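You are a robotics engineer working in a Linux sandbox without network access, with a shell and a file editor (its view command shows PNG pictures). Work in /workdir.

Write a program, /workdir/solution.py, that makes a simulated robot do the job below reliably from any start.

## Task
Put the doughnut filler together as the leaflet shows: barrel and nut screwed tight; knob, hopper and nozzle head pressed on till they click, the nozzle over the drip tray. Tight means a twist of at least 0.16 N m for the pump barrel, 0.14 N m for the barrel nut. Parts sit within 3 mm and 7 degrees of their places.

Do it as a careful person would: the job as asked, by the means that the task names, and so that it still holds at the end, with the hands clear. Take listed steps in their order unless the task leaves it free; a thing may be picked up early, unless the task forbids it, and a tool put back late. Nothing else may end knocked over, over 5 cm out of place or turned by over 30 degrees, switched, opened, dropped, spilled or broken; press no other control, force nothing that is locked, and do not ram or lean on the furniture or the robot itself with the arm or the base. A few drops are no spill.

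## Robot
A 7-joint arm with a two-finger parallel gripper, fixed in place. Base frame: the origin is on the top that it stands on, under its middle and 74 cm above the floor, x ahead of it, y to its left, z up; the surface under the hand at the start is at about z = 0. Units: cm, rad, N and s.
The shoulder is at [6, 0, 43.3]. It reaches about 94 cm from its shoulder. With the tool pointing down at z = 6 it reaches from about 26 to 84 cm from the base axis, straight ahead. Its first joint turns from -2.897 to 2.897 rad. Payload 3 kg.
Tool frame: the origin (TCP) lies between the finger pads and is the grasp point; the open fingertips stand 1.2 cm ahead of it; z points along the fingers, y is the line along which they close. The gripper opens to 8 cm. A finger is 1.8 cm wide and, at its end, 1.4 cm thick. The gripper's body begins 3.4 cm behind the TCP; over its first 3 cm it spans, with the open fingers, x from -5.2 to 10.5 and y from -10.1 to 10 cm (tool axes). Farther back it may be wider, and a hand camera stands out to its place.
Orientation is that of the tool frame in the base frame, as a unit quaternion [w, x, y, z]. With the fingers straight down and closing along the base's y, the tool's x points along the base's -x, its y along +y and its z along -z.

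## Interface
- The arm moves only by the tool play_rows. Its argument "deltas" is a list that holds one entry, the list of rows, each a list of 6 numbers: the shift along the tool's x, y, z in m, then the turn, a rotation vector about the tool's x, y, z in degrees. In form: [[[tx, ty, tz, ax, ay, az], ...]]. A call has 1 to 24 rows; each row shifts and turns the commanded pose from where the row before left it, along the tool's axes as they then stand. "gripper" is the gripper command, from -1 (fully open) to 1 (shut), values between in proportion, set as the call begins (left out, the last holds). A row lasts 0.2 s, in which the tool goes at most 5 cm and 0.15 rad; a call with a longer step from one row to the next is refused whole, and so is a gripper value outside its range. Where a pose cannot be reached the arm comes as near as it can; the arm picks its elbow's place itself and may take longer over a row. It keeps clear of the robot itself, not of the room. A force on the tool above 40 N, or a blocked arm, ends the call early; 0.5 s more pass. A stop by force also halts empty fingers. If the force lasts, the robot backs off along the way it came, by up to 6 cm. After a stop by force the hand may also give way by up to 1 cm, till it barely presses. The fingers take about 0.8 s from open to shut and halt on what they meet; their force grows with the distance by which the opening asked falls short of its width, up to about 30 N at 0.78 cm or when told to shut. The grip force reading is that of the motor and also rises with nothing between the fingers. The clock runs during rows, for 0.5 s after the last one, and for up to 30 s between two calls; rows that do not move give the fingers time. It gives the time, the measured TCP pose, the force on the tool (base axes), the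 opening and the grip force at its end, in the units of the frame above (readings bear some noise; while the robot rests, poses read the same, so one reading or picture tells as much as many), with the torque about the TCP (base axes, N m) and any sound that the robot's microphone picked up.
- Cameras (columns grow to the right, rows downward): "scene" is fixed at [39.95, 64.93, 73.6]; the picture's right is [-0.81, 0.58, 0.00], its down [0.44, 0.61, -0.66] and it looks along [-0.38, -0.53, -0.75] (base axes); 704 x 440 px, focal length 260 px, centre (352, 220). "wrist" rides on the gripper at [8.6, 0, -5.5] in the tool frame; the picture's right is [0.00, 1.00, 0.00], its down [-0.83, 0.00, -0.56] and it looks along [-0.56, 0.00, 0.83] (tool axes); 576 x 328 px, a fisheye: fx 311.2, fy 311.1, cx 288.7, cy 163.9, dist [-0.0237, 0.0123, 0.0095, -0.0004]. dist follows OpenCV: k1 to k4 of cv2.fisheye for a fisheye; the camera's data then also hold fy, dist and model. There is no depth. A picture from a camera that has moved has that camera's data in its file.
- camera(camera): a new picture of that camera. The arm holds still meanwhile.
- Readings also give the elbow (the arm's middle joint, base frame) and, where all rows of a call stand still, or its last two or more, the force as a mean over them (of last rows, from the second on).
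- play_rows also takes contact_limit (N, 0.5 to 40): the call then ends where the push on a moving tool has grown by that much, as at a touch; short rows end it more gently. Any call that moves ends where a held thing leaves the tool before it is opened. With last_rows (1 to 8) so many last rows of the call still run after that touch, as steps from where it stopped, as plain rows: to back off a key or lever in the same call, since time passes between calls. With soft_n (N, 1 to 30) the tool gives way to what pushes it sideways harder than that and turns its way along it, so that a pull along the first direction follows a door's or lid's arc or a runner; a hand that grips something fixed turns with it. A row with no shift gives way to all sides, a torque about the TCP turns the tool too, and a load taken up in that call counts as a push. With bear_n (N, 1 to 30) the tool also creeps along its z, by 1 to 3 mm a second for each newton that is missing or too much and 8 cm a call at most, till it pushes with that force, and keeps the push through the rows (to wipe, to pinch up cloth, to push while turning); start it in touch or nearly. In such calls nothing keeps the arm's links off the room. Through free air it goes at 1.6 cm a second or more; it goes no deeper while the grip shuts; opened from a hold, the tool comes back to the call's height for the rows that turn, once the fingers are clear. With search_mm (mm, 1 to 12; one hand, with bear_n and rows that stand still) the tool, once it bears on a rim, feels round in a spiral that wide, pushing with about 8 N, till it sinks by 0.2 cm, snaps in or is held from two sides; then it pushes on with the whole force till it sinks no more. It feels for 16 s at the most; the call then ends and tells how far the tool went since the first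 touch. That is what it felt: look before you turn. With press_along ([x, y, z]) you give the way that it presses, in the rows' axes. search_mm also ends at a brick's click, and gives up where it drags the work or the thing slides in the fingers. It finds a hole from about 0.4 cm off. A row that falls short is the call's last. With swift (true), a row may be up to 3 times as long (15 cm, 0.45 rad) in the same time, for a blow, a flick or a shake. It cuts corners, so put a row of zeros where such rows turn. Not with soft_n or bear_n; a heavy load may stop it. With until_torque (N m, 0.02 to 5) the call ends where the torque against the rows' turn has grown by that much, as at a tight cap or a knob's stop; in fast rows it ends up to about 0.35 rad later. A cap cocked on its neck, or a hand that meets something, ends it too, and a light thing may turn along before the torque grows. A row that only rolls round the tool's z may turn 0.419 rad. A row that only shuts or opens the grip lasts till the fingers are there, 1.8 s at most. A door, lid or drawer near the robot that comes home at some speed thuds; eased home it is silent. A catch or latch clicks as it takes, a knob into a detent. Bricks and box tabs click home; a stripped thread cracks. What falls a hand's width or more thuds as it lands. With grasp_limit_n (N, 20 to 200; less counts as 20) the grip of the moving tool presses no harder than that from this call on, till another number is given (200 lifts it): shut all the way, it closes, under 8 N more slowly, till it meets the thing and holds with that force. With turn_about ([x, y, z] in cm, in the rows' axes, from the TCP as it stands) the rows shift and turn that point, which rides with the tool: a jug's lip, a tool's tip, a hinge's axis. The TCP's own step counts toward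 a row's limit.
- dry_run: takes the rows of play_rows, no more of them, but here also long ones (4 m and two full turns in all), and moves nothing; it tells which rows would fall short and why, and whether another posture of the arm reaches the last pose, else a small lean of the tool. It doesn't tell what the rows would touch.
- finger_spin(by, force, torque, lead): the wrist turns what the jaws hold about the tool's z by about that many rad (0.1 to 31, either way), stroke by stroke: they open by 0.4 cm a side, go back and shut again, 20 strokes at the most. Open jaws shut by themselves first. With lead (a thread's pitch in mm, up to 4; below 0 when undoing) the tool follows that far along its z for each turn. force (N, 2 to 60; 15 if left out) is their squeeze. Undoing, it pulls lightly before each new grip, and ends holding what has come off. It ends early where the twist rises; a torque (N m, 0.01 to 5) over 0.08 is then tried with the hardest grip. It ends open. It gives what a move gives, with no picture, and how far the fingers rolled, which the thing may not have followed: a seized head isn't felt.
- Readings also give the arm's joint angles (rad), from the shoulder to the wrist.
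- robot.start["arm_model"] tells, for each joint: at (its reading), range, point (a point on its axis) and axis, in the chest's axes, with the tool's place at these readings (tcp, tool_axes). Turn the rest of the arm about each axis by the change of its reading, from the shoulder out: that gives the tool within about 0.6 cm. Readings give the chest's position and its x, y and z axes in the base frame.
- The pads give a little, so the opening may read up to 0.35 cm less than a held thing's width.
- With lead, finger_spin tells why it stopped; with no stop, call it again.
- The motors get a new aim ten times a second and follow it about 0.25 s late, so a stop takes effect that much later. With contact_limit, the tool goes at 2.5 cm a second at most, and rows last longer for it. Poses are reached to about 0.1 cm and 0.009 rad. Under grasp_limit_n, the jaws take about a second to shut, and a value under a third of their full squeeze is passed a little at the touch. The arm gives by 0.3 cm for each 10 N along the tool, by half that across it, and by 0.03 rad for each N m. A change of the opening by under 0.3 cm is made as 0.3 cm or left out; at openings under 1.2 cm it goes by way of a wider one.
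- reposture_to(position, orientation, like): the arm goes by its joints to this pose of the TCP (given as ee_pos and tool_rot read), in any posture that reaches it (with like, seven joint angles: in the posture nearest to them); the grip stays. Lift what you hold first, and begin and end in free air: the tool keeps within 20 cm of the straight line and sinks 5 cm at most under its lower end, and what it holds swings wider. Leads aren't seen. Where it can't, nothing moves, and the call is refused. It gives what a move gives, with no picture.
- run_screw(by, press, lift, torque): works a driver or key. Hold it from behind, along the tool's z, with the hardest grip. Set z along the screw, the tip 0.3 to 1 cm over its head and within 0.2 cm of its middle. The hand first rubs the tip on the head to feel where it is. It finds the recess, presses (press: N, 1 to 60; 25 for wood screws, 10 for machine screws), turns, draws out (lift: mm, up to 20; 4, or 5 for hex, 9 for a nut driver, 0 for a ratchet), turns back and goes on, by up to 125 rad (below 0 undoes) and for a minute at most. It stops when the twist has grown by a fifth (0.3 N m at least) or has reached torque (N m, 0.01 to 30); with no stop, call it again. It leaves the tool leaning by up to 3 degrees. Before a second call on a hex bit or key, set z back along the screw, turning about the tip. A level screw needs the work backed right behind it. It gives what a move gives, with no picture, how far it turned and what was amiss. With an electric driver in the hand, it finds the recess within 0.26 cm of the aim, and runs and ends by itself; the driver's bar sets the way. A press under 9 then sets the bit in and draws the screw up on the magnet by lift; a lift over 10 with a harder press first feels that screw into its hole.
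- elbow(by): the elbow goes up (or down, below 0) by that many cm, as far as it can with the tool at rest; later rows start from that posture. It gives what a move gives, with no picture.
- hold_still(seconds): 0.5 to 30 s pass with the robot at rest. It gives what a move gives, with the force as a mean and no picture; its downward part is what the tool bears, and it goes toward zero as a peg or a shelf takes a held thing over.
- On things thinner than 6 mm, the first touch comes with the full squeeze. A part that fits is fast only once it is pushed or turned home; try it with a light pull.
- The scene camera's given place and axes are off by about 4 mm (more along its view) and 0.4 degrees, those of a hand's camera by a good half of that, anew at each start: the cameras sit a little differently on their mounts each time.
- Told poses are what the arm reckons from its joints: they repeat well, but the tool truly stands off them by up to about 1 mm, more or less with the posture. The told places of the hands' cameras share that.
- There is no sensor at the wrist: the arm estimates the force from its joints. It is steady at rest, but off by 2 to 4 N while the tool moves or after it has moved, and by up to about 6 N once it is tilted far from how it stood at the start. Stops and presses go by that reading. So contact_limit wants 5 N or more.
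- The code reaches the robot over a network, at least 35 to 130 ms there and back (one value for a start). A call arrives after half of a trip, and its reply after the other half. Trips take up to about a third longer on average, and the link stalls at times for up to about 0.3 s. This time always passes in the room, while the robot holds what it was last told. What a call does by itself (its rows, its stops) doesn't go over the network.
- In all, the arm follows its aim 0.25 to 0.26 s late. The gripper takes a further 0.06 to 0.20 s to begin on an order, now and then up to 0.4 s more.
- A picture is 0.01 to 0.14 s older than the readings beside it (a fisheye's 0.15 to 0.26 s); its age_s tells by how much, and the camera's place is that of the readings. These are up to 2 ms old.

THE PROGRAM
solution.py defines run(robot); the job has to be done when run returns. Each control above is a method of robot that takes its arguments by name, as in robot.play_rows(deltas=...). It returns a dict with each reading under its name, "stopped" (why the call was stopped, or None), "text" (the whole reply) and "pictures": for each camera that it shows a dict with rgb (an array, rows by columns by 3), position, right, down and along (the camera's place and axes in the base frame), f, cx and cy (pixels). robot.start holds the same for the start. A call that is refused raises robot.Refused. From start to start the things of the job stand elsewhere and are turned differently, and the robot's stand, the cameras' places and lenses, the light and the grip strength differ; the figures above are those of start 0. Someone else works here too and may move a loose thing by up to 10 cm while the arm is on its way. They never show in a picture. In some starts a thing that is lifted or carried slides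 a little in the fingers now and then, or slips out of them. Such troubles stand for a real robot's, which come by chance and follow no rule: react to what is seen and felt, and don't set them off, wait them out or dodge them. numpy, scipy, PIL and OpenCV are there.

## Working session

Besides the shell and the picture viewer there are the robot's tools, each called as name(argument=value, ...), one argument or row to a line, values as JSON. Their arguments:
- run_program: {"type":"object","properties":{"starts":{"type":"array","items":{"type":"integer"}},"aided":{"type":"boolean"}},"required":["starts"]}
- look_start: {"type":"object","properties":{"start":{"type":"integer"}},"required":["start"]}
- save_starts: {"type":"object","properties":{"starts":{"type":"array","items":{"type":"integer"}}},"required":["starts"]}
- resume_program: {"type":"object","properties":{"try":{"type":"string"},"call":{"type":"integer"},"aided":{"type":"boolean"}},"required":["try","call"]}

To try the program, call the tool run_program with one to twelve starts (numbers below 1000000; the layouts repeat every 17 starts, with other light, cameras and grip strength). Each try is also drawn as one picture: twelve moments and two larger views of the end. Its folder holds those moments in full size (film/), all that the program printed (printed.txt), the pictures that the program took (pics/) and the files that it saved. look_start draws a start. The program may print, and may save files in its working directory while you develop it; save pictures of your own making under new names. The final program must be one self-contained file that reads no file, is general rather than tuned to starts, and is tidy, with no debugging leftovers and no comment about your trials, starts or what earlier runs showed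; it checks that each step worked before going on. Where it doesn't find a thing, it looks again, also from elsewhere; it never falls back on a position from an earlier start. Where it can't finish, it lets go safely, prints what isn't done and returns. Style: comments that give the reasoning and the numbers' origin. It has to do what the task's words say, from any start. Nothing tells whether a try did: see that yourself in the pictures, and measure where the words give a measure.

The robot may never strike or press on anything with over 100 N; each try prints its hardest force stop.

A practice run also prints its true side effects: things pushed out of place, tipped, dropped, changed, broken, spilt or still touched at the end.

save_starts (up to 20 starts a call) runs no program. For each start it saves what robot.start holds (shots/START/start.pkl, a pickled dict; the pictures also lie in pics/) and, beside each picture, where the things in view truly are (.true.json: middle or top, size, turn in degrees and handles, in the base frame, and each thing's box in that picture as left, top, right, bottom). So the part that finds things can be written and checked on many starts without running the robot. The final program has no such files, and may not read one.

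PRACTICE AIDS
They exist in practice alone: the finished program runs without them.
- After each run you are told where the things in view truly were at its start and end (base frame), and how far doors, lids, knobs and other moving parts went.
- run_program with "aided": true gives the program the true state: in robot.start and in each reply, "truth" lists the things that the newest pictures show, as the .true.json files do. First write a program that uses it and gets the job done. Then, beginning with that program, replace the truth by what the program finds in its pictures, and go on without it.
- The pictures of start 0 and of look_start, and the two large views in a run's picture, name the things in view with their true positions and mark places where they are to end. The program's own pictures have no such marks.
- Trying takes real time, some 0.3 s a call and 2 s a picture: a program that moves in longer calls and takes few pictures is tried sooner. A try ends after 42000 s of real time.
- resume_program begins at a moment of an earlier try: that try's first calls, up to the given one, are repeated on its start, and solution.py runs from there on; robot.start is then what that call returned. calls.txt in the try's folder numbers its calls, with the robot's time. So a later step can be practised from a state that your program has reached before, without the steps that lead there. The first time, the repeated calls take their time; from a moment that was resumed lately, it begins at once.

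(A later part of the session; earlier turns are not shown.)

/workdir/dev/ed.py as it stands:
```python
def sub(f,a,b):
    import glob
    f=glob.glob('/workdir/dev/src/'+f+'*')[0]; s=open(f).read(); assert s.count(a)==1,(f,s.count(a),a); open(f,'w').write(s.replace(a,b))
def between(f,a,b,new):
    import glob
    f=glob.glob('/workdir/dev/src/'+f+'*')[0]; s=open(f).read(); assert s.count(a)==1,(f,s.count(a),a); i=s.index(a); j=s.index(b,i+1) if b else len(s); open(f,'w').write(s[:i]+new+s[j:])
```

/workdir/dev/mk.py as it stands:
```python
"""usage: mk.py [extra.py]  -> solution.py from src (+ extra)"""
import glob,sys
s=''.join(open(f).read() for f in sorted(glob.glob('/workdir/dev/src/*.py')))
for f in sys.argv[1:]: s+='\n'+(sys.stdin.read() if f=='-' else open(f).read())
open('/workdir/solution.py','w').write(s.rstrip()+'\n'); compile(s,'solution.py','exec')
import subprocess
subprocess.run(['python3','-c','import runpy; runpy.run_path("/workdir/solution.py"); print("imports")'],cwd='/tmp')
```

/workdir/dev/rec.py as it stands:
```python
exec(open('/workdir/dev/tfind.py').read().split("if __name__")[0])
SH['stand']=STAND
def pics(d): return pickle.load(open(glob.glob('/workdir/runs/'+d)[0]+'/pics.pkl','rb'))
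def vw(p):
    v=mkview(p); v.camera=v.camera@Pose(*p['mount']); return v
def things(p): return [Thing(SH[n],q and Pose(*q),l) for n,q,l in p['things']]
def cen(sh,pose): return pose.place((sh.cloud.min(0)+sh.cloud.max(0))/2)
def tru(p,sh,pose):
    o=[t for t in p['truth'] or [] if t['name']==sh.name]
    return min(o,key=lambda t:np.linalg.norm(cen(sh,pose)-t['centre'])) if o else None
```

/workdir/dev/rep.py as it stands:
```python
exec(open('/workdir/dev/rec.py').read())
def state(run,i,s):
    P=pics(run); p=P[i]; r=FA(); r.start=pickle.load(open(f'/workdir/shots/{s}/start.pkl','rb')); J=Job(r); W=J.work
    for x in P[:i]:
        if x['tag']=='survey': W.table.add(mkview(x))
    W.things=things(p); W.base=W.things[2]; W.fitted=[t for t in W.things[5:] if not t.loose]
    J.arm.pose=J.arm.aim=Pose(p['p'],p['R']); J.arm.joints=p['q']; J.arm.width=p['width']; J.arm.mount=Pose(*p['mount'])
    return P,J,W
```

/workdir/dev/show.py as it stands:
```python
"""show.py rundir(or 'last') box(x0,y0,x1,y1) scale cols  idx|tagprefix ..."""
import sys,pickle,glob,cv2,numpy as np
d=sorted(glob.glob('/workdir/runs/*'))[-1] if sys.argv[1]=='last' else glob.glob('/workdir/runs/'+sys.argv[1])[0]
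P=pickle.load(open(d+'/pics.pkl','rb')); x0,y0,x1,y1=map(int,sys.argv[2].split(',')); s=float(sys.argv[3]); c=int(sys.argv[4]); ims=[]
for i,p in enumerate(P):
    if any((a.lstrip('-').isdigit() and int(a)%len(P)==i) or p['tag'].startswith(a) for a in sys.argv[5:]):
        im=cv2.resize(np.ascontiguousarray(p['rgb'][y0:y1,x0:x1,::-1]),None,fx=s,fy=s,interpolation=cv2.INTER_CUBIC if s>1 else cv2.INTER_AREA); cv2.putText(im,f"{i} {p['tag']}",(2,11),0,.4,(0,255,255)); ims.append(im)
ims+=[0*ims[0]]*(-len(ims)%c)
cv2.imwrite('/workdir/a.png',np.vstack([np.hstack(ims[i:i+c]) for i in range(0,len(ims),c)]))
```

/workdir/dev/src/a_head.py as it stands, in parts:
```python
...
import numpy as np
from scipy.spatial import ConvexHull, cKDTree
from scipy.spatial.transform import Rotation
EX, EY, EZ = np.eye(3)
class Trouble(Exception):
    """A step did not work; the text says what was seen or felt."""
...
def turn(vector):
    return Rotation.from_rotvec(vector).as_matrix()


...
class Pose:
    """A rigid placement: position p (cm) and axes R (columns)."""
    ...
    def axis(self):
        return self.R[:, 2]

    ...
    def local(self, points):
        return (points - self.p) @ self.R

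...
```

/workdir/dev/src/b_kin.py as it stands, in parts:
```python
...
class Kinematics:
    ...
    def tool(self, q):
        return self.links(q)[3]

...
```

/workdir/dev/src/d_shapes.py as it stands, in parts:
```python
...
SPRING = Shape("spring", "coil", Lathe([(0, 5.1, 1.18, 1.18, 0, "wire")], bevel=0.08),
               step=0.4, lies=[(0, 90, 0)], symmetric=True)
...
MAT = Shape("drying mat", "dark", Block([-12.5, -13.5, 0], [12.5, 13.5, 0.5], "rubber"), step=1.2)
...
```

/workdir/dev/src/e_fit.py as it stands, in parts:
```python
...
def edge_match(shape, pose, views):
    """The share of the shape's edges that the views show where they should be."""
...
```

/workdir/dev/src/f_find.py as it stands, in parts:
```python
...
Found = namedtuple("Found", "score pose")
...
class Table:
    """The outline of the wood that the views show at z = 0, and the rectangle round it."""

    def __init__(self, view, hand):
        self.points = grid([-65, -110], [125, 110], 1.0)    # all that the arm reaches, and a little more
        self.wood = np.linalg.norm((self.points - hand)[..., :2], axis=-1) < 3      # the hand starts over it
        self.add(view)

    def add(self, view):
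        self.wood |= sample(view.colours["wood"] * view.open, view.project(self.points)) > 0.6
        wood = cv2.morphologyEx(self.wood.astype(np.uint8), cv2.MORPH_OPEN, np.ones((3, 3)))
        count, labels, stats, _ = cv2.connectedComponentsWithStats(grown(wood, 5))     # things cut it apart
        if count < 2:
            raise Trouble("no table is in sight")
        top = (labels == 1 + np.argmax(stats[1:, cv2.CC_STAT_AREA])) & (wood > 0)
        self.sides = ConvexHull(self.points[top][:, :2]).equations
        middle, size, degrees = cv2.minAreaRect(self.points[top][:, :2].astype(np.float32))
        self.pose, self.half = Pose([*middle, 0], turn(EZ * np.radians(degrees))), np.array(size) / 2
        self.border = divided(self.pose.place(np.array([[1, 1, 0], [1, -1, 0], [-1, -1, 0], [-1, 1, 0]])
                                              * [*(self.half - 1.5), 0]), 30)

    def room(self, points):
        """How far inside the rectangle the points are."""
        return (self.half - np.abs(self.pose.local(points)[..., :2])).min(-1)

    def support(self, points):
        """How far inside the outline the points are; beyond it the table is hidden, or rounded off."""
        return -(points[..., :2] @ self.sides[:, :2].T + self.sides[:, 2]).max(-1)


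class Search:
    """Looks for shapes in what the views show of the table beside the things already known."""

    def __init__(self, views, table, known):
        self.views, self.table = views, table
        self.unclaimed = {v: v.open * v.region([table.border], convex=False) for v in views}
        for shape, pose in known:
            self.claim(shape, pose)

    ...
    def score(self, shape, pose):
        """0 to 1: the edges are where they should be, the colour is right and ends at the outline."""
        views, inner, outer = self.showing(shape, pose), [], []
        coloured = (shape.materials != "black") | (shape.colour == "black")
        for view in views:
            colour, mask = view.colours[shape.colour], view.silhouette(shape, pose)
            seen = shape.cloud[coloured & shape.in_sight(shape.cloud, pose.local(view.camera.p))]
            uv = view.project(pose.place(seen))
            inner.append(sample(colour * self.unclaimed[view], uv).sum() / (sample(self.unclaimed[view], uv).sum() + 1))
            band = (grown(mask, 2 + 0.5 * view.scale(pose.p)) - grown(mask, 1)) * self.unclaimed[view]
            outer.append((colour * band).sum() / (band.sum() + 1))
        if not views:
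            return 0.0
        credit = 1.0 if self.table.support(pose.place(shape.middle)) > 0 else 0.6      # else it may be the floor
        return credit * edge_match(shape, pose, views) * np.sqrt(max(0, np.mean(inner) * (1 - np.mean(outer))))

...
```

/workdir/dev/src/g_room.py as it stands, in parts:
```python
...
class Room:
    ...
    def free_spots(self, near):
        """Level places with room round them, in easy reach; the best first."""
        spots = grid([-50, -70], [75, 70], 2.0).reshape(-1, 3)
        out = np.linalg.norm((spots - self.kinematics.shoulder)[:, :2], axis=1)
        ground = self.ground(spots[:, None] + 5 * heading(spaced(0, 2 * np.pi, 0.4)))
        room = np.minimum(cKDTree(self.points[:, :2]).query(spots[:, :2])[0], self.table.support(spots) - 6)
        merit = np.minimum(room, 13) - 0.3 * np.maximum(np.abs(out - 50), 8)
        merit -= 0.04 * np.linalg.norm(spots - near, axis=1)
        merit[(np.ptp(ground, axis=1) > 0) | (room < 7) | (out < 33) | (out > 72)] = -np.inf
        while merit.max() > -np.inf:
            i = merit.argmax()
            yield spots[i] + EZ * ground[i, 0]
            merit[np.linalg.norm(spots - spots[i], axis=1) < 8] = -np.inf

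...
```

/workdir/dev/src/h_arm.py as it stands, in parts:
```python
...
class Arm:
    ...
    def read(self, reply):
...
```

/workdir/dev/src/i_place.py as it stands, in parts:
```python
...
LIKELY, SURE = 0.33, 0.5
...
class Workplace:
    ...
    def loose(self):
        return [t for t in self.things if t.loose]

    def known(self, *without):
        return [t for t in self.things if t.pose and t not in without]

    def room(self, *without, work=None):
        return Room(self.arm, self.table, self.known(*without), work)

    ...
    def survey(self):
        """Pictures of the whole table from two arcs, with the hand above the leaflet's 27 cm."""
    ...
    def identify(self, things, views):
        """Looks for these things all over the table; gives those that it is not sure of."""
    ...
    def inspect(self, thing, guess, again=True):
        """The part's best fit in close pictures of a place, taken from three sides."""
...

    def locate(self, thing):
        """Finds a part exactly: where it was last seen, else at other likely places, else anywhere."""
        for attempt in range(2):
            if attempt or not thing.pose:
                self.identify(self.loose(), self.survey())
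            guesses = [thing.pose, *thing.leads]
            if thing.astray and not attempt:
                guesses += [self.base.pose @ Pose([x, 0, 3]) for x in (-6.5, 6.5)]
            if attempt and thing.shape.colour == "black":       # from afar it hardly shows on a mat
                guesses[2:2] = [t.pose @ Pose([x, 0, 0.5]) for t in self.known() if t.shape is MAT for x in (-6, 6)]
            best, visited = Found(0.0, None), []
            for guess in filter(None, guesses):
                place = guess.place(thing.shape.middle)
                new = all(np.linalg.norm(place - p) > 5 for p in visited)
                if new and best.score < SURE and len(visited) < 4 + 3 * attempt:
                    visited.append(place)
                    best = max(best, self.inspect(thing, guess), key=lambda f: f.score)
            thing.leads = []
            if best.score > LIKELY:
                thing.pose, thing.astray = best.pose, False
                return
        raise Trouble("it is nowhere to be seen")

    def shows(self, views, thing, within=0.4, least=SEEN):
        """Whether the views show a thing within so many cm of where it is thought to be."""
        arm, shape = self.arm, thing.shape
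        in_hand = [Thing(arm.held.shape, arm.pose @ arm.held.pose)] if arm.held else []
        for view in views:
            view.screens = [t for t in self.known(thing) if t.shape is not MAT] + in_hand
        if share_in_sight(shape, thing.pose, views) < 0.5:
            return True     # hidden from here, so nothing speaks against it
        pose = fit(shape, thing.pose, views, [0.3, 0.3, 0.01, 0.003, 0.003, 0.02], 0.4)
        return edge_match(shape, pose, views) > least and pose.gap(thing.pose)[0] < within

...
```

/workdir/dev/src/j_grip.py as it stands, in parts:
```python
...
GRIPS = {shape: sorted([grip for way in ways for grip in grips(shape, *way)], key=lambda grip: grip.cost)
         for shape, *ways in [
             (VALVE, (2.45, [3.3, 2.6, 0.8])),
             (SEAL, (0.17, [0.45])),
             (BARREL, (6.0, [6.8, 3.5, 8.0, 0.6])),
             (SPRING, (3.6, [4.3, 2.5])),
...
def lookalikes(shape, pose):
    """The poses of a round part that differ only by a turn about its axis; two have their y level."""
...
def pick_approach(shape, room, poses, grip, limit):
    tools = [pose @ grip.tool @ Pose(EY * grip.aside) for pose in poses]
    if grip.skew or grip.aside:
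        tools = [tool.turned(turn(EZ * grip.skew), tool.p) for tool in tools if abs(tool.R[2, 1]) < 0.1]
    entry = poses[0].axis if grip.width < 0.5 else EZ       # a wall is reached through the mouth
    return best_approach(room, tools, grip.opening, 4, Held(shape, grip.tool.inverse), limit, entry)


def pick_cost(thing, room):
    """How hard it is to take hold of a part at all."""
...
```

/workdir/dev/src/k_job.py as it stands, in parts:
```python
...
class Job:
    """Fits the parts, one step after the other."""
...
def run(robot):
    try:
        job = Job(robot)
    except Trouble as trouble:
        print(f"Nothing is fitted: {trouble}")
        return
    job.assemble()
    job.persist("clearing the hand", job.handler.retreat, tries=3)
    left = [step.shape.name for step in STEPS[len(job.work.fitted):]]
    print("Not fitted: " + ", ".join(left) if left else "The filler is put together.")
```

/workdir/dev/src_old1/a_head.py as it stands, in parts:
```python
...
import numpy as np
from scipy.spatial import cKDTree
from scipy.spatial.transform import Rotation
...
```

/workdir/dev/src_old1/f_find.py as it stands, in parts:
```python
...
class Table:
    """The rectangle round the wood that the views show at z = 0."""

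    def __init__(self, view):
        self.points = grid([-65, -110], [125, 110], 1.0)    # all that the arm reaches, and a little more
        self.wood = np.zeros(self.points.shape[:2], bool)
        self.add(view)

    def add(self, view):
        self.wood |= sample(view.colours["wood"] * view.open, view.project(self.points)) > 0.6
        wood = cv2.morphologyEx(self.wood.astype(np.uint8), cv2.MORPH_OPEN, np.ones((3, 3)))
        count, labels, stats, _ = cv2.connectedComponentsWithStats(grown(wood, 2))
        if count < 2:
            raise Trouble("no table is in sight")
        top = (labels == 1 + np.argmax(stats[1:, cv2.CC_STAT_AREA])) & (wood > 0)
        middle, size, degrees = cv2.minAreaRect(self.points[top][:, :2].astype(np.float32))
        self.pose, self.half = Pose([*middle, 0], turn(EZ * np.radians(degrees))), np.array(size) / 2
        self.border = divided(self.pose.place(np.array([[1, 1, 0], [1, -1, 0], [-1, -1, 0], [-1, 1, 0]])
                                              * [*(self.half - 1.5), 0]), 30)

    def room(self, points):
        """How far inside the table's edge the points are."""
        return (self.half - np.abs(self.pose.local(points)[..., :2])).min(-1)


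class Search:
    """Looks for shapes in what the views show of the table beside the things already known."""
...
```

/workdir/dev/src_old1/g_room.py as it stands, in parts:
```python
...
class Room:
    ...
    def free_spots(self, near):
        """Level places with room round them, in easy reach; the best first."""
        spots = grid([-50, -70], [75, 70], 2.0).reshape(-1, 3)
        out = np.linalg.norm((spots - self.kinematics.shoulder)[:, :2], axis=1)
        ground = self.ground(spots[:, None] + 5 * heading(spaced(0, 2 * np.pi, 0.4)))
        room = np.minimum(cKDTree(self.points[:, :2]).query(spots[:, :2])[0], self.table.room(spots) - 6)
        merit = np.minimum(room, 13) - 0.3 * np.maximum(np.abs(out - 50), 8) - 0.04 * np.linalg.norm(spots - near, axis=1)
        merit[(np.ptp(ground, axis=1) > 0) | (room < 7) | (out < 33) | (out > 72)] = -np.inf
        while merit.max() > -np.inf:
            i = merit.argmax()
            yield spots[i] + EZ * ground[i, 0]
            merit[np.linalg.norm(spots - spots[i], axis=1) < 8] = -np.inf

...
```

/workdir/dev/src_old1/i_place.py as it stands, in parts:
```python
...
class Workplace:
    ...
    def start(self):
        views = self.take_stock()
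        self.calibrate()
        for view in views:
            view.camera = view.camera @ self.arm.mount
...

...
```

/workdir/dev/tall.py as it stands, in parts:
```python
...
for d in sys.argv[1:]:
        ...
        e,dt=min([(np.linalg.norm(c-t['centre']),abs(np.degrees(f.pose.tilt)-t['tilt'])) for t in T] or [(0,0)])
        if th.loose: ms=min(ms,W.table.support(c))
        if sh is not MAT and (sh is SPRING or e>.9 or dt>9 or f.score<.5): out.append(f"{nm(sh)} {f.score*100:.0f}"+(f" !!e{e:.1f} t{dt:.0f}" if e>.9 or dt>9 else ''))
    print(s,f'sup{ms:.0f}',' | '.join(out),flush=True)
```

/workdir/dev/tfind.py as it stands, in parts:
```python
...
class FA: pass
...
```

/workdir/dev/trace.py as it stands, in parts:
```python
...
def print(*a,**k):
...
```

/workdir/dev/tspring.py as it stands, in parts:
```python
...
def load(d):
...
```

View /workdir/a.png

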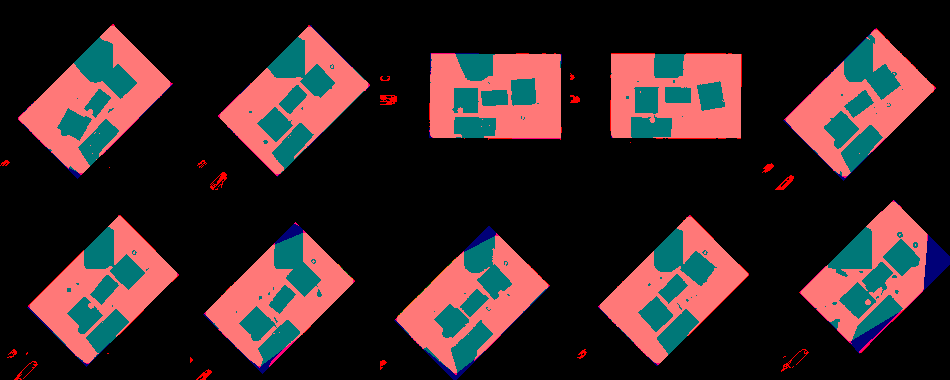

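```bash
cd /workdir; python3 - <<'E'
exec(open('dev/ed.py').read())
sub('a_head','from scipy.spatial import ConvexHull, cKDTree','from scipy.spatial import cKDTree')
sub('f_find','''"""The outline of the wood that the views show at z = 0, and the rectangle round it."""''','''"""The rectangle round the wood that the views show at z = 0."""''')
sub('f_find','''        self.sides = ConvexHull(self.points[top][:, :2]).equations
''','')
between('f_find','''        """How far inside the rectangle''','class Search','''        """How far inside the table's edge the points are."""
        return (self.half - np.abs(self.pose.local(points)[..., :2])).min(-1)


''')
between('f_find','        credit = 1.0','edge_match(shape, pose, views) * np.sqrt(','        return ')
sub('g_room','self.table.support(spots) - 6','self.table.room(spots) - 6')
sub('f_find','axis=-1) < 3      # the hand','axis=-1) < 6      # the hand')
sub('f_find','''        count, labels, stats, _ = cv2.connectedComponentsWithStats(grown''','''        _, labels, stats, _ = cv2.connectedComponentsWithStats(wood)
        wood[stats[labels, cv2.CC_STAT_AREA] < 80] = 0      # specks are other brown things in the room
        count, labels, stats, _ = cv2.connectedComponentsWithStats(grown''')
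between('i_place','    def locate(','    def shows(','''    def locate(self, thing):
        """Finds a part exactly: where it was last seen, else at other likely places, else anywhere.

        A faint match is believed only after a new look round has shown no better one.
        """
        best = Found(0.0, None)
        for anew in (False, True):
            if anew or not thing.pose:
                self.identify(self.loose(), self.survey())
            guesses, visited = [thing.pose, *thing.leads], []
            if thing.astray and not anew:
                guesses += [self.base.pose @ Pose([x, 0, 3]) for x in (-6.5, 6.5)]
            if anew and thing.shape.colour == "black":      # from afar it hardly shows on a mat
                guesses[2:2] = [t.pose @ Pose([x, 0, 0.5]) for t in self.known() if t.shape is MAT for x in (-6, 6)]
            for guess in filter(None, guesses):
                place = guess.place(thing.shape.middle)
                unseen = all(np.linalg.norm(place - p) > 5 for p in visited)
                if unseen and best.score < SURE and len(visited) < (7 if anew else 4):
                    visited.append(place)
                    best = max(best, self.inspect(thing, guess), key=lambda f: f.score)
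            thing.leads = []
            if best.score > (LIKELY if anew else (LIKELY + SURE) / 2):
                thing.pose, thing.astray = best.pose, False
                return
        raise Trouble("it is nowhere to be seen")

''')
E
python3 dev/mk.py; sed -i 's/if th.loose: ms=min(ms,W.table.support(c))/ms=W.table.half*2/; s/sup{ms:.0f}/{ms.round(0)}/' dev/tall.py; OMP_NUM_THREADS=1 python3 dev/tall.py runs/041_start2 runs/008_start2 runs/008_start6; cat > /tmp/t.py <<'E'
exec(open('/workdir/dev/rec.py').read())
o=[]
for s in range(34):
    r=FA(); r.start=pickle.load(open(f'/workdir/shots/{s}/start.pkl','rb')); J=Job(r); T=J.work.table; o.append(f"{int(T.half.max()*2)}x{int(T.half.min()*2)}/{T.room(J.arm.pose.p):.0f}")
print(*o)
E
python3 /tmp/t.py
```

```text
imports
2 [ 85. 134.] base 72 !!e1.1 t0 | seal 94 !!e1.0 t1 | seal 92 !!e0.9 t1 | nozz 57 !!e1.1 t5 | knob 38 !!e103.7 t9 | spri 51 !!e0.9 t1
2 [ 86. 134.] base 75 !!e1.2 t0 | seal 93 !!e0.9 t1 | seal 92 !!e1.0 t3 | dose 88 !!e0.9 t2 | nozz 65 !!e0.9 t13 | knob 37 !!e103.3 t19 | valv 74 !!e1.0 t1 | spri 79
6 [ 85. 131.] knob 61 !!e0.5 t25 | spri 67
128x83/18 130x79/30 132x85/39 116x83/16 129x84/40 131x83/28 130x83/19 104x64/25 129x84/26 130x84/12 127x84/5 135x88/31 129x83/18 130x86/41 132x86/31 130x70/28 129x84/33 130x83/40 130x85/37 127x82/34 121x84/17 130x84/19 123x84/24 126x82/13 126x84/39 130x84/17 128x84/41 128x83/34 131x84/42 130x84/25 127x83/26 131x84/18 132x85/25 129x84/35
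```

```bash
cd /workdir; python3 - <<'E'
exec(open('dev/ed.py').read())
between('f_find','        _, labels, stats, _ = cv2.connectedComponentsWithStats(wood)','        count, labels','')
between('f_find','        top = (labels == 1','        self.border =','''        top = self.points[(labels == 1 + np.argmax(stats[1:, cv2.CC_STAT_AREA])) & (wood > 0)]
        self.enclose(top)
        # Other brown things in the room leave specks along the edge: the outermost hundredth is left out.
        local = self.pose.local(top)[:, :2]
        low, high = np.percentile(local, [1, 99], axis=0)
        self.enclose(top[((local >= low) & (local <= high)).all(1)])

    def enclose(self, points):
        middle, size, degrees = cv2.minAreaRect(points[:, :2].astype(np.float32))
        self.pose, self.half = Pose([*middle, 0], turn(EZ * np.radians(degrees))), np.array(size) / 2 + 0.5
''')
E
python3 dev/mk.py; OMP_NUM_THREADS=1 python3 dev/tall.py runs/041_start2 runs/041_start15 runs/008_start6; python3 /tmp/t.py;  python3 dev/mk.py dev/dbg.py dev/trace.py
```

```text
imports
2 [ 85. 133.] base 72 !!e1.1 t0 | seal 94 !!e1.0 t1 | seal 92 !!e0.9 t1 | nozz 57 !!e1.1 t5 | knob 38 !!e103.6 t9 | spri 51 !!e1.0 t4
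15 [ 84. 129.] knob 35 !!e46.6 t10 | spri 51
6 [ 84. 129.] knob 61 !!e0.6 t27 | spri 67
127x83/17 128x75/30 131x84/38 116x83/15 128x82/39 128x81/29 128x83/19 98x59/23 127x83/26 128x83/12 127x81/4 135x86/31 128x83/18 127x84/40 130x84/29 128x69/27 128x83/32 128x80/39 129x79/36 126x82/34 117x83/16 128x83/18 121x84/24 126x82/12 121x84/39 127x83/16 129x82/41 126x82/33 131x83/41 128x82/25 126x83/26 129x83/17 130x83/25 128x83/34
imports
```

```bash
cd /workdir; python3 dev/mk.py dev/dbg.py dev/trace.py; sed -n '/^class Table/,/^class Search/p' dev/src/f_find.py
```

```text
imports
class Table:
    """The rectangle round the wood that the views show at z = 0."""

    def __init__(self, view, hand):
        self.points = grid([-65, -110], [125, 110], 1.0)    # all that the arm reaches, and a little more
        self.wood = np.linalg.norm((self.points - hand)[..., :2], axis=-1) < 6      # the hand starts over it
        self.add(view)

    def add(self, view):
        self.wood |= sample(view.colours["wood"] * view.open, view.project(self.points)) > 0.6
        wood = cv2.morphologyEx(self.wood.astype(np.uint8), cv2.MORPH_OPEN, np.ones((3, 3)))
        count, labels, stats, _ = cv2.connectedComponentsWithStats(grown(wood, 5))     # things cut it apart
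        if count < 2:
            raise Trouble("no table is in sight")
        top = self.points[(labels == 1 + np.argmax(stats[1:, cv2.CC_STAT_AREA])) & (wood > 0)]
        self.enclose(top)
        # Other brown things in the room leave specks along the edge: the outermost hundredth is left out.
        local = self.pose.local(top)[:, :2]
        low, high = np.percentile(local, [1, 99], axis=0)
        self.enclose(top[((local >= low) & (local <= high)).all(1)])

    def enclose(self, points):
        middle, size, degrees = cv2.minAreaRect(points[:, :2].astype(np.float32))
        self.pose, self.half = Pose([*middle, 0], turn(EZ * np.radians(degrees))), np.array(size) / 2 + 0.5
        self.border = divided(self.pose.place(np.array([[1, 1, 0], [1, -1, 0], [-1, -1, 0], [-1, 1, 0]])
                                              * [*(self.half - 1.5), 0]), 30)

    def room(self, points):
        """How far inside the table's edge the points are."""
        return (self.half - np.abs(self.pose.local(points)[..., :2])).min(-1)


class Search:
```

run_program(
  starts=[117,134,104,106,108,114,118,115],
  aided=true,
)

```text
start 117: the program ran to its end; ended at 1484 s after 715 calls; force stops 0; side effects: none; picture: runs/042_start117/film.png
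truly, at the start (base frame, cm): filler base middle [33.9, 7.5, 3.7], turned -43.0 degrees; valve middle [25.6, 25.3, 2.3], turned -53.0 degrees; seal ring middle [1.1, 46.6, 0.5], turned -126.0 degrees; valve middle [50.4, 18.8, 1.8], turned 3.0 degrees; seal ring middle [8.6, 37.6, 1.0], turned -41.0 degrees; hopper lid middle [67.5, -9.5, 2.2], turned -45.0 degrees; spring middle [54.5, 6.5, 1.2], turned -135.0 degrees; piston middle [42.8, 16.7, 4.5], turned -124.0 degrees; dose ring middle [46.3, -34.9, 0.6], turned -69.0 degrees; hopper middle [22.9, 44.5, 6.0], turned -81.0 degrees; nozzle head middle [45.5, 26.5, 2.3], turned 132.0 degrees; pump barrel middle [45.9, -9.5, 2.5], turned -5.0 degrees; barrel nut middle [76.3, -19.8, 0.8], turned 180.0 degrees; pump knob middle [17.0, 28.3, 2.0], turned -45.0 degrees; leaflet middle [78.2, 7.6, 13.3], turned -42.0 degrees; drying mat middle [59.0, -10.3, 0.3], turned -45.0 degrees
truly, at the end (base frame, cm): filler base middle [34.0, 7.5, 3.7], turned -43.0 degrees; seal ring middle [43.6, 3.3, 5.7], turned -76.0 degrees; seal ring middle [29.9, 16.0, 5.7], turned -128.0 degrees; hopper lid middle [30.0, 16.0, 18.1], turned 17.0 degrees; spring middle [37.5, 8.8, 9.0], turned 4.0 degrees; piston middle [37.7, 8.8, 16.0], turned -121.0 degrees; dose ring middle [37.7, 8.8, 14.9], turned -25.0 degrees; hopper middle [29.9, 16.1, 11.6], turned 149.0 degrees; nozzle head middle [41.6, 1.3, 8.4], turned -43.0 degrees; pump barrel middle [37.7, 8.8, 9.5], turned 12.0 degrees; barrel nut middle [37.7, 8.8, 13.5], turned 102.0 degrees; pump knob middle [37.7, 8.8, 21.0], turned -130.0 degrees; drying mat middle [16.6, 32.2, 0.3], turned -45.0 degrees

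start 134: the program ran to its end; ended at 1119 s after 580 calls; force stops 0; side effects: none; picture: runs/042_start134/film.png
truly, at the start (base frame, cm): filler base middle [33.9, 7.5, 3.7], turned -43.0 degrees; valve middle [25.6, 25.3, 2.3], turned -53.0 degrees; seal ring middle [1.1, 46.6, 0.5], turned -126.0 degrees; valve middle [50.4, 18.8, 1.8], turned 3.0 degrees; seal ring middle [8.6, 37.6, 1.0], turned -41.0 degrees; hopper lid middle [67.5, -9.5, 2.2], turned -45.0 degrees; spring middle [54.5, 6.5, 1.2], turned -135.0 degrees; piston middle [42.8, 16.7, 4.5], turned -124.0 degrees; dose ring middle [46.3, -34.9, 0.6], turned -69.0 degrees; hopper middle [22.9, 44.5, 6.0], turned -81.0 degrees; nozzle head middle [45.5, 26.5, 2.3], turned 132.0 degrees; pump barrel middle [45.9, -9.5, 2.5], turned -5.0 degrees; barrel nut middle [76.3, -19.8, 0.8], turned 180.0 degrees; pump knob middle [17.0, 28.3, 2.0], turned -45.0 degrees; drying mat middle [16.6, 32.2, 0.3], turned -45.0 degrees
truly, at the end (base frame, cm): filler base middle [33.9, 7.5, 3.7], turned -43.0 degrees; seal ring middle [43.6, 3.4, 5.7], turned -140.0 degrees; seal ring middle [29.8, 16.1, 5.7], turned -9.0 degrees; hopper lid middle [29.9, 16.1, 18.1], turned 17.0 degrees; spring middle [37.5, 8.9, 9.0], turned -161.0 degrees; piston middle [37.7, 8.9, 16.0], turned -123.0 degrees; dose ring middle [37.6, 8.9, 14.9], turned -5.0 degrees; hopper middle [29.9, 16.1, 11.6], turned -169.0 degrees; nozzle head middle [41.6, 1.3, 8.4], turned -43.0 degrees; pump barrel middle [37.6, 8.9, 9.5], turned -163.0 degrees; barrel nut middle [37.6, 8.9, 13.5], turned 105.0 degrees; pump knob middle [37.7, 8.9, 21.0], turned -132.0 degrees; drying mat middle [16.6, 32.2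, 0.3], turned -45.0 degrees

start 104: the program ran to its end; ended at 1511 s after 784 calls; force stops 0; side effects: none; picture: runs/042_start104/film.png
truly, at the start (base frame, cm): filler base middle [37.0, 2.6, 3.7], turned -38.0 degrees; valve middle [43.4, 28.6, 1.8], turned -175.0 degrees; seal ring middle [24.1, 21.0, 1.0], turned 142.0 degrees; valve middle [43.0, -24.1, 2.3], turned 74.0 degrees; seal ring middle [30.3, 25.2, 1.0], turned -141.0 degrees; hopper lid middle [65.6, -30.4, 2.2], turned 74.0 degrees; spring middle [22.9, -11.4, 2.6], turned -10.0 degrees; piston middle [32.6, -17.2, 4.5], turned -104.0 degrees; dose ring middle [58.6, -21.4, 1.1], turned -83.0 degrees; hopper middle [21.9, 35.3, 6.0], turned 56.0 degrees; nozzle head middle [-5.8, 29.8, 2.3], turned -161.0 degrees; pump barrel middle [44.1, 15.3, 2.0], turned -58.0 degrees; barrel nut middle [54.1, -11.5, 1.3], turned -16.0 degrees; pump knob middle [11.3, 29.7, 2.0], turned 66.0 degrees; drying mat middle [58.2, -20.9, 0.3], turned -30.0 degrees
truly, at the end (base frame, cm): filler base middle [37.0, 2.5, 3.7], turned -38.0 degrees; seal ring middle [32.2, 10.7, 5.7], turned 180.0 degrees; seal ring middle [47.0, -0.7, 5.7], turned 169.0 degrees; hopper lid middle [32.2, 10.6, 18.1], turned -69.0 degrees; piston middle [40.6, 4.2, 16.0], turned -82.0 degrees; dose ring middle [40.6, 4.2, 14.9], turned -45.0 degrees; hopper middle [32.2, 10.7, 11.6], turned -24.0 degrees; nozzle head middle [45.2, -2.9, 8.5], turned -38.0 degrees; pump barrel middle [40.6, 4.2, 9.5], turned 97.0 degrees; barrel nut middle [40.6, 4.2, 13.5], turned -11.0 degrees; pump knob middle [40.6, 4.2, 21.0], turned -167.0 degrees; drying mat middle [16.2, 24.2, 0.3], turned -45.0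 degrees

start 106: the program ran to its end; ended at 1261 s after 593 calls; force stops 1, the hardest at 40 N; side effects: none; picture: runs/042_start106/film.png
truly, at the start (base frame, cm): filler base middle [34.0, 9.1, 3.7], turned -41.0 degrees; valve middle [13.7, 51.7, 0.8], turned 46.0 degrees; seal ring middle [9.9, 25.5, 1.0], turned -45.0 degrees; valve middle [58.6, -4.6, 2.3], turned -163.0 degrees; seal ring middle [-2.9, 38.6, 0.5], turned 132.0 degrees; hopper lid middle [73.3, -12.4, 2.2], turned -156.0 degrees; spring middle [50.6, 16.9, 2.6], turned 22.0 degrees; piston middle [64.4, -7.4, 5.0], turned -162.0 degrees; dose ring middle [28.8, -17.7, 0.6], turned 10.0 degrees; hopper middle [25.2, 37.3, 6.0], turned -51.0 degrees; nozzle head middle [40.4, 23.5, 2.3], turned 59.0 degrees; pump barrel middle [54.7, 0.2, 2.5], turned 32.0 degrees; barrel nut middle [34.9, -26.3, 0.8], turned -86.0 degrees; pump knob middle [17.0, 43.3, 2.0], turned -170.0 degrees; drying mat middle [16.6, 32.2, 0.3], turned -45.0 degrees
truly, at the end (base frame, cm): filler base middle [34.0, 9.1, 3.7], turned -41.0 degrees; seal ring middle [29.8, 17.5, 5.7], turned -116.0 degrees; valve middle [29.8, 17.5, 7.0], turned 90.0 degrees; seal ring middle [43.8, 5.3, 5.7], turned -120.0 degrees; spring middle [33.9, 21.7, 1.2], turned -129.0 degrees; dose ring middle [28.8, -17.7, 0.6], turned 10.0 degrees; hopper middle [25.2, 37.3, 6.0], turned -51.0 degrees; nozzle head middle [49.6, 32.7, 1.5], turned 18.0 degrees; pump barrel middle [37.7, 10.5, 9.5], turned 127.0 degrees; barrel nut middle [34.9, -26.3, 0.8], turned -86.0 degrees; pump knob middle [17.0, 43.3, 2.0], turned -170.0 degrees; drying mat middle [16.6, 32.2, 0.3], turned -45.0 degrees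; leaflet middle [74.5, 12.3, 13.3], turned -45.0 degrees

start 108: the program ran to its end; ended at 1137 s after 586 calls; force stops 0; side effects: none; picture: runs/042_start108/film.png
truly, at the start (base frame, cm): filler base middle [43.8, -3.5, 3.7], turned 140.0 degrees; valve middle [47.8, 14.5, 1.8], turned -116.0 degrees; seal ring middle [17.0, 11.3, 1.0], turned -45.0 degrees; valve middle [71.5, -9.7, 0.8], turned -51.0 degrees; seal ring middle [6.3, 28.4, 0.5], turned -62.0 degrees; hopper lid middle [79.7, -29.7, 2.2], turned 101.0 degrees; spring middle [56.6, -49.0, 2.6], turned -159.0 degrees; piston middle [38.4, -16.3, 4.5], turned -35.0 degrees; dose ring middle [65.7, -34.6, 1.1], turned 149.0 degrees; hopper middle [35.0, 32.4, 3.8], turned -82.0 degrees; nozzle head middle [32.3, 16.8, 2.8], turned -55.0 degrees; pump barrel middle [64.4, -9.7, 2.0], turned 123.0 degrees; barrel nut middle [41.9, -25.1, 0.8], turned -81.0 degrees; pump knob middle [33.0, -11.9, 1.5], turned -40.0 degrees; drying mat middle [23.7, 18.0, 0.3], turned -45.0 degrees
truly, at the end (base frame, cm): filler base middle [43.8, -3.4, 3.7], turned 140.0 degrees; seal ring middle [33.9, 0.1, 5.7], turned 110.0 degrees; seal ring middle [48.2, -11.8, 5.7], turned -162.0 degrees; hopper lid middle [48.2, -11.8, 18.1], turned -88.0 degrees; spring middle [40.1, -4.9, 9.0], turned -124.0 degrees; piston middle [40.1, -4.9, 16.0], turned 46.0 degrees; dose ring middle [40.1, -4.9, 14.9], turned 4.0 degrees; hopper middle [48.2, -11.8, 11.6], turned 78.0 degrees; nozzle head middle [35.8, 2.4, 8.4], turned 140.0 degrees; pump barrel middle [40.1, -5.0, 9.5], turned 149.0 degrees; barrel nut middle [40.1, -5.0, 13.5], turned -62.0 degrees; pump knob middle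 [40.1, -4.9, 21.0], turned 69.0 degrees; drying mat middle [68.3, -28.6, 0.3], turned -43.0 degrees; leaflet middle [84.8, -6.2, 13.3], turned -46.0 degrees

start 114: the program ran to its end; ended at 1471 s after 785 calls; force stops 1, the hardest at 49 N; side effects: none; picture: runs/042_start114/film.png
truly, at the start (base frame, cm): filler base middle [28.2, 17.7, 3.7], turned -44.0 degrees; valve middle [22.9, 35.6, 0.8], turned -124.0 degrees; seal ring middle [12.4, 30.8, 1.0], turned 136.0 degrees; valve middle [29.5, -19.8, 1.8], turned -84.0 degrees; seal ring middle [-9.2, 37.8, 1.0], turned 159.0 degrees; hopper lid middle [68.1, -6.0, 2.1], turned -149.0 degrees; spring middle [43.0, 5.2, 3.1], turned 45.0 degrees; piston middle [33.5, -16.3, 1.1], turned -166.0 degrees; dose ring middle [52.5, 11.7, 1.1], turned -172.0 degrees; hopper middle [3.0, 50.5, 6.0], turned 166.0 degrees; nozzle head middle [16.6, 46.1, 2.2], turned 106.0 degrees; pump barrel middle [20.2, -9.2, 2.0], turned 158.0 degrees; barrel nut middle [60.9, -21.8, 0.8], turned -123.0 degrees; pump knob middle [31.4, 38.3, 1.5], turned 153.0 degrees; leaflet middle [67.4, 19.4, 13.3], turned -45.0 degrees; drying mat middle [52.0, -3.2, 0.3], turned -45.0 degrees
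truly, at the end (base frame, cm): filler base middle [28.2, 17.8, 3.7], turned -44.0 degrees; seal ring middle [37.8, 13.5, 5.7], turned 15.0 degrees; seal ring middle [24.3, 26.5, 5.7], turned 175.0 degrees; hopper lid middle [24.3, 26.4, 18.1], turned -97.0 degrees; spring middle [32.0, 19.0, 9.0], turned 75.0 degrees; piston middle [32.0, 19.0, 16.0], turned 51.0 degrees; dose ring middle [31.9, 19.0, 14.9], turned -124.0 degrees; hopper middle [24.3, 26.4, 11.6], turned 136.0 degrees; nozzle head middle [35.7, 11.4, 8.4], turned -45.0 degrees; pump barrel middle [31.9, 19.0, 9.5], turned 38.0 degrees; barrel nut middle [31.9, 19.0, 13.5], turned -106.0 degrees; pump knob middle [32.0, 19.0, 21.0], turned 124.0 degrees; drying mat middle [3.7, 35.6, 0.3], turned -36.0 degrees

start 118: the program ran to its end; ended at 1286 s after 680 calls; force stops 0; side effects: none; picture: runs/042_start118/film.png
truly, at the start (base frame, cm): filler base middle [34.2, 9.5, 3.7], turned -49.0 degrees; valve middle [39.2, 35.6, 1.8], turned 42.0 degrees; seal ring middle [9.9, 25.5, 1.0], turned -45.0 degrees; valve middle [42.8, -4.7, 0.8], turned 39.0 degrees; seal ring middle [-4.7, 24.9, 0.5], turned 149.0 degrees; hopper lid middle [73.2, -18.4, 2.0], turned -25.0 degrees; spring middle [56.4, 6.6, 2.6], turned -173.0 degrees; piston middle [47.2, -33.8, 4.5], turned -100.0 degrees; dose ring middle [40.2, -16.7, 0.6], turned -128.0 degrees; hopper middle [5.4, 46.1, 3.9], turned 93.0 degrees; nozzle head middle [28.0, 46.4, 2.2], turned 125.0 degrees; pump barrel middle [51.6, -9.0, 2.5], turned 48.0 degrees; barrel nut middle [63.3, -8.9, 1.3], turned -66.0 degrees; pump knob middle [25.2, -3.8, 1.5], turned -88.0 degrees; drying mat middle [59.7, -9.6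, 0.3], turned -51.0 degrees; leaflet middle [74.5, 12.3, 13.3], turned -45.0 degrees
truly, at the end (base frame, cm): filler base middle [34.3, 9.5, 3.7], turned -49.0 degrees; seal ring middle [31.1, 18.5, 5.7], turned -94.0 degrees; seal ring middle [43.5, 4.5, 5.7], turned -48.0 degrees; hopper lid middle [31.1, 18.4, 18.1], turned -107.0 degrees; dose ring middle [38.1, 10.4, 14.9], turned -87.0 degrees; hopper middle [31.1, 18.4, 11.6], turned 173.0 degrees; nozzle head middle [41.2, 2.6, 8.4], turned -49.0 degrees; pump barrel middle [38.1, 10.4, 9.5], turned 42.0 degrees; barrel nut middle [38.1, 10.4, 13.5], turned -59.0 degrees; pump knob middle [38.1, 10.4, 21.0], turned -91.0 degrees; drying mat middle [16.6, 32.2, 0.3], turned -45.0 degrees

start 115: the program ran to its end; ended at 1372 s after 718 calls; force stops 0; side effects: none; picture: runs/042_start115/film.png
truly, at the start (base frame, cm): filler base middle [49.0, -3.3, 3.7], turned -144.0 degrees; valve middle [41.4, 8.4, 1.8], turned 160.0 degrees; seal ring middle [76.7, -2.9, 0.5], turned -22.0 degrees; valve middle [32.2, -13.6, 2.3], turned 159.0 degrees; seal ring middle [59.5, 38.4, 1.0], turned -119.0 degrees; hopper lid middle [25.9, -30.9, 2.2], turned -132.0 degrees; spring middle [15.0, -39.8, 2.6], turned 149.0 degrees; piston middle [21.4, 8.4, 4.5], turned -117.0 degrees; dose ring middle [24.7, -19.9, 1.1], turned 67.0 degrees; hopper middle [84.2, 34.7, 3.9], turned -147.0 degrees; nozzle head middle [66.4, 18.9, 2.8], turned -11.0 degrees; pump barrel middle [15.8, -25.9, 2.5], turned -101.0 degrees; barrel nut middle [3.2, -31.2, 0.8], turned -7.0 degrees; pump knob middle [70.2, 3.5, 1.5], turned -139.0 degrees; drying mat middle [63.9, 26.8, 0.3], turned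 -119.0 degrees
truly, at the end (base frame, cm): filler base middle [49.0, -3.3, 3.7], turned -144.0 degrees; seal ring middle [58.3, -1.0, 5.7], turned -116.0 degrees; seal ring middle [43.2, -12.0, 5.7], turned 126.0 degrees; hopper lid middle [58.2, -1.0, 18.1], turned 174.0 degrees; spring middle [49.7, -7.3, 9.0], turned 50.0 degrees; piston middle [49.7, -7.2, 16.0], turned 117.0 degrees; dose ring middle [49.6, -7.2, 14.9], turned -142.0 degrees; hopper middle [58.2, -1.0, 11.6], turned -58.0 degrees; nozzle head middle [41.5, -9.6, 8.5], turned -145.0 degrees; pump barrel middle [49.6, -7.2, 9.5], turned 116.0 degrees; barrel nut middle [49.6, -7.2, 13.5], turned 59.0 degrees; pump knob middle [49.7, -7.2, 21.0], turned -28.0 degrees; drying mat middle [64.0, 26.9, 0.3], turned -119.0 degrees; leaflet middle [44.9, -39.8, 13.3], turned -136.0 degrees
```

```bash
cd /workdir; ./sm 042 | sed 's/feel [^|]*|//g; s/The filler is put together/OK/'; n=$(grep -n '== .* spring' runs/042_start106/log.txt | head -1 | cut -d: -f1); ./lf 042_start106 "$n,+42p"
```

```text
042_start104: !! 781 OK.|END 13 781 1510.9|
042_start106: !! 286 spring: it slipped out of the fingers|!! 332 spring: there is no way to take hold of it|!! 384 spring: there is no way to take hold of it|!! 406 spring: there is no way to take hold of it|!! 427 spring: there is no way to take hold of it|!! 479 spring: there is no way to take hold of it|!! 501 spring: there is no way to take hold of it|!! 538 spring: it slipped out of the fingers|!! 567 spring: it slipped out of the fingers|!! 590 spring: there is no way to take hold of it|!! 592 Not fitted: spring,piston,barrel nut,dose ring,pump knob,hopper,nozzle head,hopper lid|END 5 592 1261.1|
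042_start108: !! 582 OK.|END 13 582 1137.1|
042_start114: !! 257 pump barrel: it slipped out of the fingers|!! 342 piston: it slipped out of the fingers|!! 370 piston: it slipped out of the fingers|!! 558 dose ring: it is no longer where it was seen|!! 653 hopper: it slipped out of the fingers|!! 782 OK.|END 13 782 1471.2|
042_start115: !! 82 valve: it slipped out of the fingers|!! 172 seal ring: it is no longer where it was seen|!! 248 seal ring: it is not seen in its place|!! 716 OK.|END 13 716 1371.7|
042_start117: !! 266 spring: it is no longer where it was seen|!! 440 dose ring: it is no longer where it was seen|!! 526 hopper: it slipped out of the fingers|!! 581 hopper: it slipped out of the fingers|!! 711 OK.|END 13 711 1484.1|
042_start118: !! 678 OK.|END 13 678 1286.3|
042_start134: !! 579 OK.|END 13 579 1119.0|
== 269 spring 577.4
 insp 276 89 spring 0.82 [50.59 17. 2.55] err[-0.02 0.1 -0.05] tilt0/0
 shows 90 spring True 0.84 0.14 err[-0.02 0.1 -0.05] tilt0/0
 shows 91 spring True 0.88 0.03 err[-0.02 0.1 -0.05] tilt0/0
 pick 285 lean10 cost 0.4 0.1 0.2 w2.38 to [37.73 10.56 10.9]
!! 286 spring: it slipped out of the fingers
 shows 94 filler base True 0.90 0.08 err[-0.08 0.15 0.4] tilt0/0
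== 293 spring 613.5
 insp 305 100 spring 0.55 [33.5 23.76 1.39] err[-0. -0.04 0.2] tilt91/90
 insp 305 100 spring 0.55 [33.5 23.76 1.39] err[-0. -0.04 0.2] tilt91/90
 insp 311 103 nozzle head 0.60 [37.97 24.96 2.3] err[0.06 0.04 0.] tilt0/0
 shows 104 nozzle head True 0.78 0.03 err[0.06 0.04 0.] tilt0/0
 shows 105 nozzle head True 0.69 0.14 err[0.06 0.04 0.] tilt0/0
 pick 320 lean0 cost 0.0 0.6 0.0 w4.3 to [42. 34. 0.]
 hand 107 err[0.06 -0.07 0.03] tilt1/0
 rel 324 [41.99 33.96 0.01] [-0.7, -1.2, -0.5] thud
 insp 332 110 spring 0.59 [33.4 23.82 1.34] err[-0.1 0.02 0.15] tilt85/90
!! 332 spring: there is no way to take hold of it
 shows 112 filler base True 0.92 0.11 err[-0.08 0.15 0.4] tilt0/0
 shows 113 hopper True 0.76 0.12 err[0.12 0.03 0.24] tilt1/0
 shows 114 nozzle head True 0.81 0.14 err[-0.01 0.04 0.] tilt0/0
 shows 115 knob True 0.68 0.11 err[0.07 0.06 -0.05] tilt0/0
 shows 116 spring True 0.64 0.14 err[-0.1 0.02 0.15] tilt85/90
== 351 spring 734.8
 insp 357 119 spring 0.56 [33.55 23.77 1.33] err[0.05 -0.03 0.14] tilt89/90
 insp 363 122 nozzle head 0.56 [42.06 34. 2.3] err[-0.02 0.04 0.] tilt0/0
 shows 123 nozzle head True 0.75 0.04 err[-0.02 0.04 0.] tilt0/0
 shows 124 nozzle head True 0.57 0.13 err[-0.02 0.04 0.] tilt0/0
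 pick 372 lean0 cost 0.0 0.0 0.0 w4.29 to [42. 34. 0.]
 hand 126 err[-0.02 0.01 0.02] tilt0/0
 rel 376 [42.01 33.98 0.02] [-1.1, -0.9, -1.5] thud
 insp 384 129 spring 0.59 [33.45 23.81 1.43] err[-0.05 0.01 0.24] tilt95/90
!! 384 spring: there is no way to take hold of it
 shows 131 filler base True 0.88 0.14 err[-0.08 0.15 0.4] tilt0/0
 shows 132 hopper True 0.77 0.17 err[0.12 0.03 0.24] tilt1/0
 shows 133 nozzle head True 0.77 0.04 err[0.01 0.06 0.] tilt0/0
 shows 134 spring True 0.68 0.03 err[-0.05 0.01 0.24] tilt95/90
== 399 spring 845.2
 insp 406 137 spring 0.59 [33.61 23.79 1.17] err[0.11 -0.01 -0.03] tilt87/90
!! 406 spring: there is no way to take hold of it
 shows 139 filler base True 0.87 0.15 err[-0.08 0.15 0.4] tilt0/0
 shows 140 hopper True 0.77 0.14 err[0.12 0.03 0.24] tilt1/0
 shows 141 nozzle head True 0.77 0.02 err[0.01 0.06 0.] tilt0/0
```

```bash
cd /workdir; n=$(grep -n '!! 501' runs/042_start106/log.txt | head -1 | cut -d: -f1); ./lf 042_start106 "$n,+30p" | grep -v shows; cat > /tmp/t.py <<'E'
exec(open('/workdir/dev/rep.py').read())
for i in (101,138):
    P,J,W=state('042_start106',i,4); sp=[t for t in W.things if t.shape is SPRING][0]; room=W.room(sp)
    print(sp.middle,np.degrees(sp.pose.tilt),W.base.pose.local(sp.middle),sp.pose.axis@W.base.pose.R,pick_cost(sp,room),[(o.shape.name,round(pick_cost(sp,W.room(sp,o)),1)) for o in W.known(sp) if np.linalg.norm(o.middle-sp.middle)<22])
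    print(list(islice(room.free_spots(sp.middle),3)))
    for g in GRIPS[SPRING]:
        w=pick_approach(SPRING,room,lookalikes(SPRING,sp.pose),g,99)
        if w.tool: print(round(g.cost,1),round(w.cost,1),np.degrees(g.lean).round(),g.skew,g.aside,g.tool.p.round(1),w.tool.p.round(1),w.tool.axis.round(2))
E
python3 dev/mk.py; python3 /tmp/t.py 2>&1 | cut -c1-330 | head -30; rm a.png; python3 dev/show.py 042_start106 88,0,488,328 0.8 3 135 136 137
```

```text
!! 501 spring: there is no way to take hold of it
== 517 spring 1090.0
 insp 523 180 spring 0.63 [33.5 23.84 1.45] err[0. 0.04 0.26] tilt85/90
 insp 529 183 nozzle head 0.52 [42.03 33.97 2.3] err[0.15 0.02 0.] tilt0/0
!! 538 spring: it slipped out of the fingers
== 552 spring 1173.5
 insp 558 193 spring 0.56 [33.57 23.83 1.46] err[0.07 0.03 0.27] tilt87/90
!! 567 spring: it slipped out of the fingers
== 577 spring 1222.2
 insp 590 205 spring 0.63 [33.74 21.66 1.11] err[-0.16 -0.04 -0.08] tilt89/90
 insp 590 205 spring 0.63 [33.74 21.66 1.11] err[-0.16 -0.04 -0.08] tilt89/90
!! 590 spring: there is no way to take hold of it
!! 592 Not fitted: spring, piston, barrel nut, dose, knob, hopper, nozzle head, hopper lid
END 5 592 1261.1
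imports
[33.496 23.757  1.389] 91.37127910586241 [-9.883 10.632  1.387] [ 0.986  0.164 -0.024] inf [('filler base', np.float64(14.2)), ('drying mat', inf), ('hopper', inf), ('pump barrel', inf), ('seal ring', inf), ('seal ring', inf), ('nozzle head', np.float64(10.0)), ('valve', inf), ('valve', inf)]
[array([ 50. , -12. ,   0.5]), array([ 50., -30.,   0.]), array([ 50., -38.,   0.])]
[33.613 23.791  1.165] 87.19844058649905 [-9.818 10.735  1.163] [0.989 0.141 0.049] inf [('filler base', np.float64(11.0)), ('drying mat', inf), ('hopper', inf), ('pump barrel', inf), ('seal ring', inf), ('seal ring', inf), ('nozzle head', inf), ('valve', inf), ('valve', inf)]
[array([ 50. , -12. ,   0.5]), array([ 50., -30.,   0.]), array([ 50., -38.,   0.])]
```

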